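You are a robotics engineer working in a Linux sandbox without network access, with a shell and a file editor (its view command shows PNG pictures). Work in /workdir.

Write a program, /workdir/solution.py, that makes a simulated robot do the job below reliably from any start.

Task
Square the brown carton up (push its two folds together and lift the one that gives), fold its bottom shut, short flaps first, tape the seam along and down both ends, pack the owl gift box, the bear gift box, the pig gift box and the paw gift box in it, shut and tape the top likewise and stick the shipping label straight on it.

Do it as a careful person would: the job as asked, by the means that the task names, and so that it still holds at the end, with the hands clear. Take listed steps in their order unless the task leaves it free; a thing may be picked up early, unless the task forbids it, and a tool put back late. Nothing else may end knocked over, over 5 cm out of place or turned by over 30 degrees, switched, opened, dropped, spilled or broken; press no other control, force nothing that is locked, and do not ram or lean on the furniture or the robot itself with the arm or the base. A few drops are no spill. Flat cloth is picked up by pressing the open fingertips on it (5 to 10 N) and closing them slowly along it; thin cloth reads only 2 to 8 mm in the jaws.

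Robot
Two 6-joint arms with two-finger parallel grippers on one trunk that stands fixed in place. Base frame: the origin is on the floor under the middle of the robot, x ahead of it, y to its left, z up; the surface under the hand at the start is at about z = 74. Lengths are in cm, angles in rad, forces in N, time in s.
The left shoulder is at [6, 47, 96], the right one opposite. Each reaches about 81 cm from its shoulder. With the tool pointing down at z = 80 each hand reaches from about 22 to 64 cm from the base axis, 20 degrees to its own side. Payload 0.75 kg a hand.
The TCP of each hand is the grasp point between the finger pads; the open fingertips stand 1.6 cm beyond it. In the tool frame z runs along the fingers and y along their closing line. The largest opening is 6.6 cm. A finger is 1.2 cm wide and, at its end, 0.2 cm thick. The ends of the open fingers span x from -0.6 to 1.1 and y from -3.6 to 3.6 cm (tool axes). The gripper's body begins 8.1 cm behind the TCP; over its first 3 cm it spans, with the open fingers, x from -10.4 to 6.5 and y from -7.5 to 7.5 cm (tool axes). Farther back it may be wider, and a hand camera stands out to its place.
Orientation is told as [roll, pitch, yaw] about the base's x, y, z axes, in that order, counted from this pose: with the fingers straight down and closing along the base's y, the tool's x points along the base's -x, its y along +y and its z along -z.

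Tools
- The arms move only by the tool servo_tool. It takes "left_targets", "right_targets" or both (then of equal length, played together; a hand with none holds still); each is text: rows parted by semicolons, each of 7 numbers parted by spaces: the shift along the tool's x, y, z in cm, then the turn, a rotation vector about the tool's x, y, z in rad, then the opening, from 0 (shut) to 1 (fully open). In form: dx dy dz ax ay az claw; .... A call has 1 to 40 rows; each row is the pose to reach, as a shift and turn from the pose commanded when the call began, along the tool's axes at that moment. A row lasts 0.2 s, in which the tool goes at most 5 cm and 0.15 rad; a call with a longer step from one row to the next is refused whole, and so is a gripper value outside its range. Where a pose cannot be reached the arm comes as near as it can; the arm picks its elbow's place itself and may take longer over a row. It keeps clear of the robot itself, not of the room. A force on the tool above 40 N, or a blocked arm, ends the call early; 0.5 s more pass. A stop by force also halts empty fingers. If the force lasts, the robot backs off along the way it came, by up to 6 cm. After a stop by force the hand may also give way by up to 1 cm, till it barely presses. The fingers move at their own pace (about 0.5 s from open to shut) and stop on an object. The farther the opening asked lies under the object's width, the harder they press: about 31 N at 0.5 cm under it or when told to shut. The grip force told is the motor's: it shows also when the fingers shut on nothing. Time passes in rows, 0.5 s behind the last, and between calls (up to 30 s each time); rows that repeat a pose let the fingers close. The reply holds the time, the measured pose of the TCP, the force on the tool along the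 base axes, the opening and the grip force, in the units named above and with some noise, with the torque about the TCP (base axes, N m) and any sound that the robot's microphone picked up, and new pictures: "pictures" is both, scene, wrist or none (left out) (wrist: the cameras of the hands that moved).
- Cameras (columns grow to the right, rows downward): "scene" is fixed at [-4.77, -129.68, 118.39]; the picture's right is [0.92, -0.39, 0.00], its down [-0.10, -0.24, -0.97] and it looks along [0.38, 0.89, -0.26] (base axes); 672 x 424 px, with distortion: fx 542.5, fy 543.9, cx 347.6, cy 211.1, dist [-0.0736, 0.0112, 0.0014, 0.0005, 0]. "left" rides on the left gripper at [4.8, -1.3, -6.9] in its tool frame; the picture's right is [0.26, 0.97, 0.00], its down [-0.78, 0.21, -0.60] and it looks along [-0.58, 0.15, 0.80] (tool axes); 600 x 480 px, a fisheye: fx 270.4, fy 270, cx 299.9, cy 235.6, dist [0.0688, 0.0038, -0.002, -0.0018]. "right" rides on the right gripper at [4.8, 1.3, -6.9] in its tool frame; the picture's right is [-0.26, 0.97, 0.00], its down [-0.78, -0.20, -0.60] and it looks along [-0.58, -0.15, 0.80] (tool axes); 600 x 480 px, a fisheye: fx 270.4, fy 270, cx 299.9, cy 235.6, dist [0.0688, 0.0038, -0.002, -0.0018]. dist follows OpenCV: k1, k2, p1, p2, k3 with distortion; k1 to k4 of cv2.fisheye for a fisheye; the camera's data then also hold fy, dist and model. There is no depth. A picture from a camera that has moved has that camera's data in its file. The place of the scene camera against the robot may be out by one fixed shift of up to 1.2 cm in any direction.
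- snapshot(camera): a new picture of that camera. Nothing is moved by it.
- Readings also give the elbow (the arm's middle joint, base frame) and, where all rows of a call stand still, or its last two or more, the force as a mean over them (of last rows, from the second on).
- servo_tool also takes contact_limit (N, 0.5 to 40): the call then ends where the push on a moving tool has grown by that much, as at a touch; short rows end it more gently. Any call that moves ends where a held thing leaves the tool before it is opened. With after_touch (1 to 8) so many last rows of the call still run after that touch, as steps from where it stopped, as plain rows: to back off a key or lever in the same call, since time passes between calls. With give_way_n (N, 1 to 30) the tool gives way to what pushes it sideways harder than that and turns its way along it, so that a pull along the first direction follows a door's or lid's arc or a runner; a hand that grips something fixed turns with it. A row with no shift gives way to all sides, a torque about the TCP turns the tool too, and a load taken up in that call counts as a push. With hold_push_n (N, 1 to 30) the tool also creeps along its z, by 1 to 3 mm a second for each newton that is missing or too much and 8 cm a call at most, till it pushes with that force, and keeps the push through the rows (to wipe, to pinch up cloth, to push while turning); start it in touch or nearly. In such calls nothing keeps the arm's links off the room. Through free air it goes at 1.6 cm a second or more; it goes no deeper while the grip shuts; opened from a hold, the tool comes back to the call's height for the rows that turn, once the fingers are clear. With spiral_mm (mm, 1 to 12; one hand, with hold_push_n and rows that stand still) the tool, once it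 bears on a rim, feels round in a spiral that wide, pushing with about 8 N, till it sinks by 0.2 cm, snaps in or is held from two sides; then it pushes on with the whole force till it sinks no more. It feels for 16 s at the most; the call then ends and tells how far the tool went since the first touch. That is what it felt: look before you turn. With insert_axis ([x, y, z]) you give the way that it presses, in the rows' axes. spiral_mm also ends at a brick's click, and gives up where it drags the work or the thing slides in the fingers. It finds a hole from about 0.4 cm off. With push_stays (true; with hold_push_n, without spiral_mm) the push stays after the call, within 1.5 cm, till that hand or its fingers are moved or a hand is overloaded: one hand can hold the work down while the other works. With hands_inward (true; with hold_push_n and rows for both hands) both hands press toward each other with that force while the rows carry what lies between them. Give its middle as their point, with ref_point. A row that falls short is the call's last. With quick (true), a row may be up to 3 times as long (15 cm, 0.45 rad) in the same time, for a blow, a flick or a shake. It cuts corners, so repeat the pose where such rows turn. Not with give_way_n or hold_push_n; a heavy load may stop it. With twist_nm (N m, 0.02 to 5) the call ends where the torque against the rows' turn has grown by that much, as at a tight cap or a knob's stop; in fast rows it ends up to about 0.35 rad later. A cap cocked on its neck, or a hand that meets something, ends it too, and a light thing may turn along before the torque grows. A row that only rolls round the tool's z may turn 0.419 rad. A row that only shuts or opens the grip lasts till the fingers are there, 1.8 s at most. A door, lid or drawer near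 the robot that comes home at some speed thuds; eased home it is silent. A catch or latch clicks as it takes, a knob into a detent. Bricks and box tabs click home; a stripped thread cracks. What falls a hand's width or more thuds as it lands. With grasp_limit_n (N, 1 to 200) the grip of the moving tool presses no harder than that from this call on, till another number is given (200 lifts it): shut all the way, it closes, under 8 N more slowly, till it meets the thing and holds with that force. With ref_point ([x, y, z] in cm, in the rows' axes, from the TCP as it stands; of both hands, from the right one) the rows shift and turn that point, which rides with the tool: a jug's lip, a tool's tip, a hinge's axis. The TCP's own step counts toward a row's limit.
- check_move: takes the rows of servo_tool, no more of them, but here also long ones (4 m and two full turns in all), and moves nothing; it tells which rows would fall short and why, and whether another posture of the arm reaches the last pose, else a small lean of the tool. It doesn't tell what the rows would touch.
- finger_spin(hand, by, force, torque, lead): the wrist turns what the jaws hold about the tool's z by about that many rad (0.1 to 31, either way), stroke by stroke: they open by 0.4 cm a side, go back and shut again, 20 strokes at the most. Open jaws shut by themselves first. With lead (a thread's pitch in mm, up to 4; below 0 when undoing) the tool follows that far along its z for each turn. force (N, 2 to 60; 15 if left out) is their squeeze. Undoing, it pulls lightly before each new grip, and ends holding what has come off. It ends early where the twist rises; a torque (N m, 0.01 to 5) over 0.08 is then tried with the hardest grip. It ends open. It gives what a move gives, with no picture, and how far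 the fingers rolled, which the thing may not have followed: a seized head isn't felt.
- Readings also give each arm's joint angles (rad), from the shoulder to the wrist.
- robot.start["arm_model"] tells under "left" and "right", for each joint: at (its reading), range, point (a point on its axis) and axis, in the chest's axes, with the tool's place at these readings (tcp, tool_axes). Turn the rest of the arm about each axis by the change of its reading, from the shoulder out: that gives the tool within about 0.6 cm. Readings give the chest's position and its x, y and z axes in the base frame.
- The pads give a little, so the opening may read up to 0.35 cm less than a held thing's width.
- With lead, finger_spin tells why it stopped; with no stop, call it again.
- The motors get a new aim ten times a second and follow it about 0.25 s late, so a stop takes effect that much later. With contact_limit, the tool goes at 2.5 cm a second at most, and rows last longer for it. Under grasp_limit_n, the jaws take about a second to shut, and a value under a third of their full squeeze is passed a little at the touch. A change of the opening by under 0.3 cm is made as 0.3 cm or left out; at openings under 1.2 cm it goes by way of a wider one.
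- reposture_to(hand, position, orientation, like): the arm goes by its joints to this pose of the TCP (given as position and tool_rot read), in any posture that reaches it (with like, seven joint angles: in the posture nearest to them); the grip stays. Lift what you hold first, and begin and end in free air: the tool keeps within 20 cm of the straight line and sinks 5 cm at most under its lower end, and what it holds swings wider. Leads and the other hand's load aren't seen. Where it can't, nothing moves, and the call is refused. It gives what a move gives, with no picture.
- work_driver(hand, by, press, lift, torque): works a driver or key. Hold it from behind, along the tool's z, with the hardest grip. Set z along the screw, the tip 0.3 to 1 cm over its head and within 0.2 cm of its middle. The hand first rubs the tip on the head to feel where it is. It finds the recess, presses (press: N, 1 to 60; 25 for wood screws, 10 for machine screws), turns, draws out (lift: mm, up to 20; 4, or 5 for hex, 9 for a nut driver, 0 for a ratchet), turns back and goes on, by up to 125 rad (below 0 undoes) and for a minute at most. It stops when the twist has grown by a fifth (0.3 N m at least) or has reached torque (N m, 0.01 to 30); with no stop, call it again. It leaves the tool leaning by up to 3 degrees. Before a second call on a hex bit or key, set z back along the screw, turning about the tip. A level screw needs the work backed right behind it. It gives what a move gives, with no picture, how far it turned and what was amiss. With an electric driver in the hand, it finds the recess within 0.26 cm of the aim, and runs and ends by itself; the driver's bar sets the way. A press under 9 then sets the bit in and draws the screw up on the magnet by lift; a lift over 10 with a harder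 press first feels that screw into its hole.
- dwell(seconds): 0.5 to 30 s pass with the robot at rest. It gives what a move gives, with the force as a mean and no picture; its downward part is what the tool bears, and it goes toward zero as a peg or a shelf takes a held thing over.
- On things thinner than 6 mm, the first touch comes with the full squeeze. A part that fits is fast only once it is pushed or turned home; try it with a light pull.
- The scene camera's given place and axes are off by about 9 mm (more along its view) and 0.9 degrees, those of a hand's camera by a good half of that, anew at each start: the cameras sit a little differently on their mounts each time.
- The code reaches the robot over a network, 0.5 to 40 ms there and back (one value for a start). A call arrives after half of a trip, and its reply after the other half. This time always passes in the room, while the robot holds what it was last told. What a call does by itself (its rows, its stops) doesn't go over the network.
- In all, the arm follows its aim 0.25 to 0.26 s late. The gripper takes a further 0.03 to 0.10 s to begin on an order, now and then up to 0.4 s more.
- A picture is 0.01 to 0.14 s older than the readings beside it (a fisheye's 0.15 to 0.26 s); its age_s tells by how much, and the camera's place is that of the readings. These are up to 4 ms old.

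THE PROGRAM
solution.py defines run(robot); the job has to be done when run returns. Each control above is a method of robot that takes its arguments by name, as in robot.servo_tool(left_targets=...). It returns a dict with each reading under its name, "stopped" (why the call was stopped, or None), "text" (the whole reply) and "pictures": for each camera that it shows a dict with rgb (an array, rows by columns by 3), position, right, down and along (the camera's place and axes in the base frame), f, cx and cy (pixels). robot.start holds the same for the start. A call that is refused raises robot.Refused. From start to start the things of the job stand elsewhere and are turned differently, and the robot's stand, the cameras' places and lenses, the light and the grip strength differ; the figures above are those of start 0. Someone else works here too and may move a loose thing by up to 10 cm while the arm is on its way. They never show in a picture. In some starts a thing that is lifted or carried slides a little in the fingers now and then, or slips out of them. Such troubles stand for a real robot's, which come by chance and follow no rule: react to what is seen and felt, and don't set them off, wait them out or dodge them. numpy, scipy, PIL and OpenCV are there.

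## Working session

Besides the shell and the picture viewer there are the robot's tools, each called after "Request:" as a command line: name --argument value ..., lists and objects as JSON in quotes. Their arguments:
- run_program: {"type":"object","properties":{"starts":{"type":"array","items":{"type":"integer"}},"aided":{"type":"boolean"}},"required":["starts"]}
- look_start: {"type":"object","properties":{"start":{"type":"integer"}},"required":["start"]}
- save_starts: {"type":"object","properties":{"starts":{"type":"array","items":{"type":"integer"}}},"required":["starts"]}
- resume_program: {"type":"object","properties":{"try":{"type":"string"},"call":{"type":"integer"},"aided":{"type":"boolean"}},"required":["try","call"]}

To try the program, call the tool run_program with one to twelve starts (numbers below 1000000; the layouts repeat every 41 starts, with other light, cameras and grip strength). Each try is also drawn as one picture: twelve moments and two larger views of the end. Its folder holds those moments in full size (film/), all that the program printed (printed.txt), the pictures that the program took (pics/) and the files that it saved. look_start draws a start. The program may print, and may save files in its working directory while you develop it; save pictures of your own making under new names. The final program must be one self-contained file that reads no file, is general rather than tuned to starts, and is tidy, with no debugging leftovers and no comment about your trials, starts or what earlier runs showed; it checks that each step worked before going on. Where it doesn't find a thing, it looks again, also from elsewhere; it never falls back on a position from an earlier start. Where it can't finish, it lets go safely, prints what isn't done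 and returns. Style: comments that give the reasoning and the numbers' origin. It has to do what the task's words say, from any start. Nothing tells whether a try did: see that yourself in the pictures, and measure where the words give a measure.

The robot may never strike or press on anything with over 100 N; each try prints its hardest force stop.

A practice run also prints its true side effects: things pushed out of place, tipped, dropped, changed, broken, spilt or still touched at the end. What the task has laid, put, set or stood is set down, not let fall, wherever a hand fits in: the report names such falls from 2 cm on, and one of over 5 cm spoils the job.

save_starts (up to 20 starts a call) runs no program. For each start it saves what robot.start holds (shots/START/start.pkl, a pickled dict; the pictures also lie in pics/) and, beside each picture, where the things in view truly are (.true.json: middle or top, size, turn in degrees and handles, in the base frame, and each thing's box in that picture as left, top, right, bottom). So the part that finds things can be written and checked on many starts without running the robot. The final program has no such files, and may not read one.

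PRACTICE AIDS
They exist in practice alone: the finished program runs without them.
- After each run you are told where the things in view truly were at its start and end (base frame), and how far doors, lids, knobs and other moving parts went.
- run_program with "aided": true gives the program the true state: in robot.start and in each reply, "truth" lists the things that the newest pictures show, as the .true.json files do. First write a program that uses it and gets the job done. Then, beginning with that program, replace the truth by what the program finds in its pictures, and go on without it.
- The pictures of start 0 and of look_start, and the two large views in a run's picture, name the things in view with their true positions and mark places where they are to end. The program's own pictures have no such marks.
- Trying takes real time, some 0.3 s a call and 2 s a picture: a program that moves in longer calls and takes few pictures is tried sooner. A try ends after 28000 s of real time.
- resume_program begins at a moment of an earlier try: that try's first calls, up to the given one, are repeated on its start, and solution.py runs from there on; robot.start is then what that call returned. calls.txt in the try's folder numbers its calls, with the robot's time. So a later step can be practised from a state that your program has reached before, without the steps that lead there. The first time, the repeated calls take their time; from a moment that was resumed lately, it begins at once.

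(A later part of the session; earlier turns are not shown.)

View /workdir/tmp/a.png

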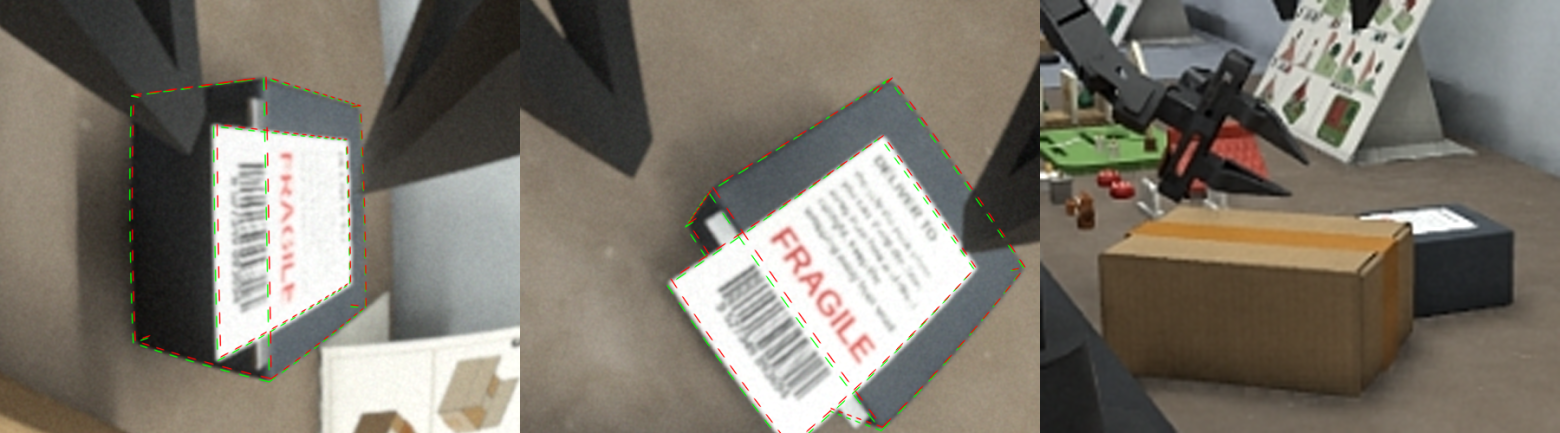

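```bash
cd /workdir && wc p/* && cat p/80_job.py
```

```text
   147    564   4315 p/10_geometry.py
   119    830   5513 p/20_arm.py
   330   1980  14806 p/30_things.py
   250   1491  12470 p/40_rig.py
   128    900   7351 p/50_view.py
    93    722   5353 p/55_fit.py
   291   1891  16529 p/60_eyes.py
   459   3674  25179 p/70_plans.py
   476   2380  23070 p/80_job.py
  2293  14432 114586 total


# ==== The job =====================================================================================

GIFT_SQUEEZE = 10  # holds a gift box, and doesn't dent it
HOLD_DOWN = -18 * Z  # flattens both long flaps, and keeps the carton from sliding under the gun


# What a hand holds, how wide the fingers stand on it, and how it is put down safely.
Held = namedtuple('Held', 'name thing width put_down')


class Job:
    def __init__(self, robot):
        self.scene = Scene()
        self.things, self.rig = self.scene.things, Rig(robot, self.scene)
        self.eyes = Eyes(self.rig)
        self.squaring = self.taping = self.packing = self.packer = self.needed = self.gun_home = None
        self.higher = 0.0
        self.held, self.troubles = {}, (Trouble, robot.Refused)

    @property
    def carton(self):
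        return self.things['carton']

    @carton.setter
    def carton(self, carton):
        self.things['carton'] = carton

    def approach(self, name, planner, *claws, alone=True):
        """Takes the hands to the starts of their plans and looks again from there, since a thing
        may be moved while they are on their way. Returns the plans, put right by that look."""
        for _ in range(3):
            before, plans = self.things[name].pose, planner(self.things[name])
            plans = [plans] if isinstance(plans, Plan) else plans
            expect(least_room(plans) > -1.5, f'there is no room for the hands at the {name}')
            sides = [plan.side for plan in plans]
            self.rig.rest(*(side for side in SIDES if alone and side not in sides))
            for plan, claw in sorted(zip(plans, claws), key=lambda pair: self.rig.rests(pair[0].side)):
                self.rig.travel(plan.side, plan.path[0], claw)
            if not self.eyes.glance(name, *sides, 'scene'):
                self.eyes.find(name, sides[0])
            elif near(before, self.things[name].pose, 1.5, 6):
                shift = self.things[name].pose @ inv(before)
                return [plan._replace(path=shift @ plan.path) for plan in plans]
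        raise Trouble(f'the {name} is not where it seemed to be')

    def carry(self, side, name, put_down):
        hand, thing = self.rig.hands[side], self.things.pop(name)
        hand.hold(thing, inv(thing.pose) @ hand.now)
        self.held[side] = Held(name, thing, hand.width, partial(put_down, side))

    def see_load(self, side, *cameras):
        name, thing, width, _ = self.held[side]
        grip = self.eyes.grip_on(side, name, thing, side, *cameras)
        expect(self.rig.hands[side].width > width / 2, f'the {name} has slipped out')
        return grip

    def release(self, side, claw, thing=None):
        hand, held = self.rig.hands[side], self.held.pop(side)
        self.things[held.name] = thing or held.thing.but(pose=hand.now @ inv(hand.load.grip))
        hand.load = Load()
        self.rig.grip(side, claw)

    def lower(self, side):
        """Sets the load down on the table under the hand."""
        hand = self.rig.hands[side]
        bulk = moved(hand.now, hand.load.bulk)
        self.rig.move({side: [at(z=TABLE - (bulk[:, 2] - 0.6 * bulk[:, 3]).min()) @ hand.now]}, 5)
        self.release(side, 0.6)
        self.rig.back_off(side)

    # ---- Making room

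    def lay_out(self):
        """Chooses where each step is done as if the gift boxes weren't there."""
        clear = self.scene.without(*GIFT_SIZES)
        self.taping, plans = choose_taping_spot(clear)
        self.squaring, opening = choose_squaring_spot(clear, self.carton, self.taping)
        for self.packer in SIDES:  # the left hand is nearer to the boxes, the right one to the carton
            self.packing, packing = choose_packing_spot(clear, self.taping, self.packer)
            if least_room(packing[:len(GIFT_SIZES)]) > 0.3:
                break
        cartons = (self.taping, self.packing.but(pose=self.packing.pose @ at(2)), self.packing,
                   Flat(self.squaring.pose @ at(0, 7)))
        bulk = np.vstack([plan.swept.reshape(-1, 5) for plan in plans + opening + packing]
                         + [moved(carton.pose, carton.bulk) for carton in cartons])
        self.needed = bulk[bulk[:, 2] - bulk[:, 3] < TABLE + 7]

    def in_the_way(self, name):
        gift = self.things[name]
        later = self.scene.without(carton=self.packing)
        return (gap_between(moved(gift.pose, gift.bulk), self.needed) < 2
                or plan_take_gift(later, name, self.packer).cost > 1.5)

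    def make_room(self):
        left = list(SLOTS)
        while left := [name for name in left if self.in_the_way(name)]:
            name, side = min(itertools.product(left, SIDES), key=lambda way: (
                plan_take_gift(self.scene, *way).cost + 3 * (way[1] != self.packer)))
            self.take_gift(name, side)
            self.park_gift(side)
            left.remove(name)

    def take_gift(self, name, side, carton=None):
        rig, hand = self.rig, self.rig.hands[side]
        plan, = self.approach(name, lambda _: plan_take_gift(self.scene, name, side, carton), 1.0)
        before = self.things[name].pose
        rig.glide({side: plan.path[1:2]})
        expect(self.eyes.glance(name, side) and near(before, self.things[name].pose, 1.5, 10),
               f'the {name} box is not under the hand')
        goal = self.things[name].pose @ inv(before) @ plan.path[2]
        rig.move({side: [goal @ at(z=-4), goal]}, 4, contact_limit=12)
        expect(near(hand.now, goal, 0.9, 5), f'a finger met the {name} box')
        expect(4.3 < rig.grip(side, 0, GIFT_SQUEEZE) < 5.9, f'the {name} box is not in the fingers')
        self.carry(side, name, self.park_gift)
        rig.move({side: [at(z=8) @ hand.aim]})

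    def park_gift(self, side):
        rig, gift = self.rig, self.held[side].thing
        plan = plan_park_gift(self.scene.without(later=self.packing), gift, side, rig.hands[side].load.grip,
                              self.needed, self.packer)
        spot = plan.path[-1] @ inv(rig.hands[side].load.grip)
        rig.travel(side, plan.path[0])
        grip = self.see_load(side)
        rig.move({side: at(z=vec(2, -0.2)) @ spot @ grip}, 5)
        self.release(side, 1.0, gift.but(pose=spot))
        rig.glide({side: [spot @ grip @ at(z=-8)]})

    # ---- Squaring up

    def drag(self):
        rig = self.rig
        for _ in range(4):
            if near(self.carton.pose, self.squaring.pose, 2, 6):
                return
            plan, = self.approach('carton', lambda flat: plan_drag(self.scene, flat, self.squaring), 1.0)
            sunk = rig.press(RIGHT, plan.path[1], -10 * Z) @ inv(plan.path[1])
            way = place(plan.path[-2]) - place(plan.path[1])
            pull = 4 * way / max(norm(way), 4) - 10 * Z  # the table's friction is about 4 N
            rig.move({RIGHT: [*(Push(sunk @ pose, pull) for pose in plan.path[1:-1]),
                              Push(sunk @ plan.path[-2], -10 * Z), *plan.path[-2:]]}, 5)
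            self.carton = self.squaring
            self.eyes.find('carton', RIGHT, 30, 80)

    def touch_table(self, side, pose):
        """How much higher than thought the fingertips meet the table, starting from this pose."""
        self.rig.glide({side: [at(z=1.5) @ pose]}, 5)
        expect(self.rig.move({side: [at(z=-2.5) @ pose]}, 2, contact_limit=5), 'the table is not felt')
        return self.rig.hands[side].now[2, 3] - pose[2, 3]

    def raise_walls(self):
        """The left fingertips stand on the table as a stop. The right ones push the other fold
        toward them and lift it, then lead it round, pressing toward its crease to stay on it.

        The push opens the carton only if it meets the edge of the upper layer, which is 0.35 cm
        thick. The way in which a try fails tells whether the next must be higher or lower.
        """
        rig = self.rig
        left, right = self.approach('carton', lambda carton: plan_square(self.scene, *flattened(carton)), 0, 0)
        flat, risen = flattened(self.carton)
        turn = flat.pose[:3, :3]
        stop = at(z=self.touch_table(LEFT, left.path[1])) @ left.path[2]
        beside, fold = at(z=self.touch_table(RIGHT, right.path[1]) + self.higher) @ right.path[2:4]
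        rig.glide({RIGHT: [at(z=1) @ beside, beside]}, 4)
        rig.move({LEFT: [stop, Push(stop, -8 * Z)], RIGHT: [fold]}, 3)

        def pushes(angle, more=0):
            squeeze = np.interp(angle, (10, 30, 80, 110, OVERBEND), (14, 9, 8, 8, 3)) + more
            spoke = vec(0, cos(angle), -sin(angle))
            diagonal = 2 * WIDTH * spoke + 2 * LENGTH * Y
            force = squeeze * diagonal / norm(diagonal) + np.interp(angle, (10, 80), (0, 8)) * spoke
            return (Push(stop, turn @ (0, -0.5 * squeeze, -8)),
                    Push(at(*turn @ place(on_arc(angle) - on_arc(risen))) @ fold, turn @ force))

        def squeeze_along(angles, more=0):
            """Tells how far apart the folds are then."""
            rig.move(dict(zip(SIDES, zip(*(pushes(angle, more) for angle in np.maximum(angles, risen))))), 3)
            if rig.right.miss @ turn @ Y > 2:
                self.higher -= 0.17
                raise Trouble('the fingertips slipped over the fold')
            return apart(rig.left.now, rig.right.now)[0]

        # At 30 degrees the folds are 1.3 cm nearer to each other, unless the carton only tilts.
        shut = squeeze_along([risen]) - 0.6
        if squeeze_along((7, 14, 22, 30)) > shut and risen < 10 and squeeze_along([30], 7) > shut:
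            squeeze_along((22, 14, 7, risen), -3)
            self.higher += 0.17
            raise Trouble('the carton does not open')
        squeeze_along(range(40, 81, 10))
        self.carton = raised(Flat(flat.pose @ at(0, 1)), 90)
        rig.move({LEFT: [stop, *left.path[3:]]})
        rig.move({RIGHT: [pushes(angle)[1] for angle in np.linspace(90, OVERBEND, 5)]}, 4)
        rig.wait(15)
        rig.move({RIGHT: [Push(pose, force * share) for share, (_, (pose, force)) in
                          zip((0.6, 0.4, 0.3, 0.2, 0), map(pushes, (125, 115, 105, 95, 85)))]}, 3)
        rig.glide({RIGHT: [at(*turn @ (0, -4, 4)) @ rig.right.aim]})

    def see_walls(self):
        """How far the short walls have risen."""
        flat, _ = flattened(self.carton)
        shapes = [flat, *(raised(flat, angle) for angle in (20, 40, 60, 80))]
        flat, risen = flattened(self.eyes.find('carton', RIGHT, 30, 60, shapes))
        if risen < 10:
            self.carton = flat
        return risen

    def square_up(self):
        for enough in (83, 83, 78, 78):  # folding the flaps draws the last few degrees straight
            if self.see_walls() > enough:
                return
            if isinstance(self.carton, Flat):
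                self.drag()
            self.raise_walls()
        raise Trouble('the carton does not stay square')

    def stand_up(self):
        rig = self.rig
        plan, = self.approach('carton', lambda tube: plan_stand(self.scene, tube, self.taping), 0.9)
        rig.move({RIGHT: plan.path[1:2]}, 5)
        self.pinch(RIGHT)
        rig.move({RIGHT: plan.path[2:-1]})
        self.release(RIGHT, 0.6, self.taping)
        rig.glide({RIGHT: plan.path[-1:]})

    def pinch(self, side):
        if not 0.1 < self.rig.grip(side, 0) < 0.7:
            self.rig.grip(side, 0.6)
            raise Trouble('the flap is not in the fingers')
        self.carry(side, 'carton', self.lower)

    # ---- Folding

    def slide(self, side, goal, leaving=None):
        """`leaving` is the way out for the other hand, if that is still at the carton."""
        rig, beside = self.rig, self.rig.hands[OTHER[side]].bulk() if leaving else NOTHING
        plan, = self.approach('carton', lambda carton: plan_slide(self.scene, carton, goal, side, beside),
                              0.6, alone=not leaving)
        rig.move({side: plan.path[1:2]}, 6)
        self.pinch(side)
        if leaving:
            rig.glide(leaving)
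        rig.move({side: plan.path[2:-1]}, 6)
        self.release(side, 0.6)
        rig.glide({side: plan.path[-1:]})

    def lead_to(self, goal, within=1.5):
        for _ in range(4):
            carton = self.eyes.find('carton', LEFT)
            goal = carton.standing(*place(goal.pose)[:2], yaw(goal.pose))
            if near(carton.pose, goal.pose, within, 3.3 * within):
                return
            self.slide(RIGHT, goal)
        raise Trouble('the carton does not get to its place')

    def bend(self, pair, angle, seconds, rest):
        """Holds a pair of flaps at an angle until their creases have set, to come to `rest`."""
        plans = self.approach('carton', lambda carton: plan_bend(self.scene, carton, pair, angle), 0, 0)
        ways = {}
        for plan in plans:
            steps = np.diff(place(plan.path), axis=0)
            forces = steps / norm(steps)[:, None] * np.clip(np.arange(len(steps)) * 1.5 - 1.5, 0, 4)[:, None]
            ways[plan.side] = list(map(Push, plan.path[1:], forces))
        self.rig.move(ways, 5)
        expect(all(norm(hand.miss) < 2 for hand in self.rig.hands.values()), 'a flap is jammed')
        self.rig.wait(seconds)
        self.rig.glide({plan.side: plan.path[::-1] for plan in plans})
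        before, self.carton = self.carton, self.carton.with_flaps(pair, rest)
        missed = [before, *(before.with_flaps([flap], rest) for flap in pair)] if angle > 0 else []
        return self.eyes.find('carton', LEFT, or_else=missed).flaps[list(pair)].mean()

    def fold_short(self):
        """The long flaps jam on short ones that stand more than about 6 degrees open."""
        self.lead_to(self.taping)
        for more in (0, 6, 12):
            if self.bend(SHORT, SHORT_FOLD + more, 25, 90) > 85:
                return
        raise Trouble('the short flaps spring open')

    def fold_long(self):
        self.eyes.find('carton', LEFT)
        expect(self.bend(LONG, LONG_FOLD, 20, 53) > 42, 'the long flaps spring open')

    # ---- Taping

    def take_gun(self):
        rig = self.rig
        self.eyes.find('gun', RIGHT, 24, 80)
        plan, = self.approach('gun', partial(plan_take_gun, self.scene), 0.8)
        rig.move({RIGHT: plan.path[1:]}, 6)
        expect(1.4 < rig.grip(RIGHT, 0) < 2.6, 'the handle is not in the fingers')
        self.gun_home = self.gun_home or self.things['gun']
        self.carry(RIGHT, 'gun', partial(self.put_gun_back, inv(self.things['gun'].pose) @ rig.right.now))
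        rig.move({RIGHT: [at(z=16) @ rig.right.aim]})
        rig.wait(2)

    def put_gun_back(self, first_grip, side):
        """Nose first; then the handle is lowered, and swivels back in the fingers."""
        def way(grip):
            share, nose = np.linspace(1, 0, 7), at(24.3, 0, -Gun.HEIGHT)
            swivel = max(to_steps(first_grip @ inv(grip))[4], 0)
            return self.gun_home.pose @ nose @ ry(share * swivel) @ inv(nose) @ blend(first_grip, grip, share)

        rig, hand = self.rig, self.rig.hands[side]
        rig.travel(side, at(z=8) @ way(hand.load.grip)[0])
        rig.move({side: way(self.see_load(side, 'scene'))}, 6)
        self.release(side, 0.8, self.gun_home)
        self.gun_home = None
        rig.glide({side: [at(z=13) @ hand.aim]})

    def tape(self):
        rig = self.rig
        self.take_gun()
        holds = plan_hold(self.scene, self.carton)
        rig.travel(LEFT, holds[0].path[0], 1.0)
        expect(self.eyes.glance('carton', LEFT, 'scene'), 'the carton is not seen')
        holds = plan_hold(self.scene, self.carton)
        rig.move({LEFT: holds[0].path[:1]})
        rig.press(LEFT, holds[0].path[1], HOLD_DOWN, 1.2)
        self.carton = self.carton.with_flaps(range(4), 90)
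        self.eyes.glance('carton', LEFT, 'scene')
        frame = self.carton.pose
        rig.travel(RIGHT, frame @ gun_at(*TAPE_START[0, :3]) @ self.see_load(RIGHT, 'scene'))
        grip = self.see_load(RIGHT, 'scene')

        def roll(keys, speed=3):
            """The left hand pushes back, so that the carton doesn't slide."""
            along = np.outer(keys[:, 3], frame[:3, 0])
            rig.move({LEFT: [Push(rig.left.aim, HOLD_DOWN - 0.6 * force) for force in along],
                      RIGHT: list(map(Push, frame @ gun_at(*keys.T[:3]) @ grip, along + keys[:, 4:] * Z))}, speed)

        rig.heard = ''
        roll(TAPE_START, 4)
        roll(TAPE_UP)
        rig.move({LEFT: [rig.left.aim, at(z=5) @ rig.left.aim]})
        rig.left.claw = 0
        rig.move({LEFT: holds[1].path[:1]})
        rig.press(LEFT, holds[1].path[1], HOLD_DOWN)
        roll(TAPE_ON)
        for key in TAPE_CUT:
            if 'snap' not in rig.heard:
                roll(key[None], 4)
        roll(TAPE_OFF, 8)
        rig.glide({LEFT: [rig.left.aim, holds[1].path[0]]})
        rig.rest(LEFT)
        self.held[RIGHT].put_down()
        expect(self.eyes.sees_tape(RIGHT, -1) and self.eyes.sees_tape(LEFT, 1), 'the tape has not stuck all along')

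    # ---- Turning over and packing

    def turn_over(self):
        """A long flap that the carton stands on locks the short ones if it leans in by only 2
        degrees. The left hand then sways the carton on them until both are out of the way."""
        rig = self.rig
        left, right = self.approach('carton', lambda carton: [
            plan_steady(self.scene, carton), plan_turn_over(self.scene, carton, self.packing)], 0, 0.45)
        along, across = self.carton.pose[:3, :2].T
        pinned = rig.press(LEFT, left.path[1], -12 * Z)
        rig.glide({RIGHT: right.path[1:2]})
        rig.move({RIGHT: [blend(*right.path[1:3], 0.45), Push(right.path[2], 5 * along)]}, 2.5)
        for sway in (0.8, 1.6):
            if rig.right.miss @ along < -1:
                rig.move({LEFT: [Push(at(*y * across) @ pinned, -12 * Z) for y in (-sway, sway, 0)]}, 0.7)
        self.pinch(RIGHT)
        rig.move({RIGHT: right.path[2:3], LEFT: [pinned, left.path[0]]})
        rig.rest(LEFT)
        rig.move({RIGHT: right.path[3:-2]})
        self.release(RIGHT, 0.45, self.packing.with_flaps(SHORT + LONG, 0))
        # The inner finger is wedged between two flaps by now, and would take the carton along.
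        self.slide(LEFT, self.packing, leaving={RIGHT: right.path[-2:]})

    def open_top(self):
        self.lead_to(self.packing)
        for pair in (LONG, SHORT):
            self.bend(pair, SPLAY[pair], 10, SPLAYED[pair[0]])

    def pack(self, name):
        rig, side, hand = self.rig, self.packer, self.rig.hands[self.packer]
        self.lead_to(self.packing, 3)
        self.take_gift(name, side, self.carton)
        for _ in range(2):
            rig.travel(side, plan_pack(self.scene, self.carton, name, side, hand.load.grip).path[0])
            self.see_load(side)
            # The box hides much of the carton, so this look only tells whether that was moved.
            before = self.carton
            if self.eyes.glance('carton', side, 'scene') and near(before.pose, self.carton.pose, 1.2, 5):
                self.carton = before
        plan = plan_pack(self.scene, self.carton, name, side, hand.load.grip)
        expect(plan.room > -0.5, f'the hand does not get into the carton with the {name} box')
        rig.move({side: [*plan.path[:-1], at(z=-0.2) @ plan.path[-1]]}, 5)
        goal = self.carton.pose @ at(*slot(name)) @ rz(plan.choice.turn)
        self.release(side, min((hand.width + 1) / JAW, 1), self.held[side].thing.but(pose=goal))
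        rig.glide({side: plan.path[-2::-1]}, 6)
        if not self.eyes.glance(name, side):
            self.eyes.find(name, side, 24, 85)
        expect(near(self.things[name].pose, goal, 1.5, 20), f'the {name} box is not in its place')
        del self.things[name]

    # ---- The label

    def stick_label(self):
        rig = self.rig
        self.eyes.find('feeder', LEFT, 20)
        taken, = self.approach('feeder', partial(plan_take_label, self.scene), 0.5)
        rig.glide({LEFT: taken.path[1:2]}, 6)
        rig.move({LEFT: taken.path[2:3]}, 3)
        expect(0.015 < rig.grip(LEFT, 0) < 0.2, 'the label is not in the fingers')
        rig.move({LEFT: taken.path[3:]}, 4)
        left, right = plan_stick_label(self.scene, self.carton, taken.choice)
        rig.left.load = Load(bulk=moved(inv(taken.path[2]) @ self.things['feeder'].pose @ ry(15), Label.bulk))
        self.eyes.still_view(LEFT)
        rig.travel(LEFT, left.path[0])
        self.eyes.glance('carton', 'scene', LEFT)
        rig.move({LEFT: left.path[1:3]}, 3)
        rig.left.load = Load()
        rig.travel(RIGHT, right.path[0], 0)
        pinned = rig.press(RIGHT, right.path[1], -6 * Z)
        rig.grip(LEFT, 0.2)
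        rig.glide({LEFT: left.path[3:]}, 4)
        rig.rest(LEFT)
        pats = [pinned, at(z=1.5) @ pinned]
        for x, y in lattice((-4.5, -0.5, 3.5), (-2.3, 2.3)):
            spot = at(*self.carton.pose[:3, :2] @ (x, y)) @ pinned
            pats += [at(z=1.5) @ spot, spot, Push(spot, -6 * Z), spot, at(z=1.5) @ spot]
        rig.glide({RIGHT: pats + [at(z=6) @ pats[-1]]}, 5)
        self.eyes.find('carton', RIGHT, 24, 80)

    # ---- All of it

    def steps(self):
        def closing(end):
            return [(f'fold the short {end} flaps', self.fold_short),
                    (f'fold the long {end} flaps', self.fold_long), (f'tape the {end}', self.tape)]

        return [('find the things', self.eyes.survey), ('lay the work out', self.lay_out),
                ('make room', self.make_room), ('square the carton up', self.square_up),
                ('stand it up', self.stand_up), *closing('bottom'), ('turn it over', self.turn_over),
                ('open its top', self.open_top),
                *((f'pack the {name} gift box', partial(self.pack, name)) for name in SLOTS),
                *closing('top'), ('stick the label on', self.stick_label)]

    def let_go(self):
        """Takes the hands out of a step that went wrong, and puts down what they hold."""
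        rig = self.rig
        rig.wait(1.5)
        for side in (RIGHT, LEFT):
            if side in self.held and rig.hands[side].width < self.held[side].width / 2:
                self.release(side, 1.0)
            if side not in self.held or self.held[side].name != 'carton':
                with suppress(*self.troubles):
                    rig.back_off(side)
        for held in list(self.held.values()):
            held.put_down()

    def attempt(self, title, step):
        for _ in range(3):
            try:
                step()
                return True
            except self.troubles as trouble:
                print(f'Could not {title}: {trouble}')
            with suppress(*self.troubles):
                self.let_go()
            if self.held:
                break
        return False


def run(robot):
    job = Job(robot)
    steps = job.steps()
    while steps and job.attempt(*steps[0]):
        del steps[0]
    if not job.held:
        job.attempt('take the hands away', partial(job.rig.rest, *SIDES))
    print('Not done: ' + '; '.join(title for title, _ in steps) if steps else 'Done.')
```

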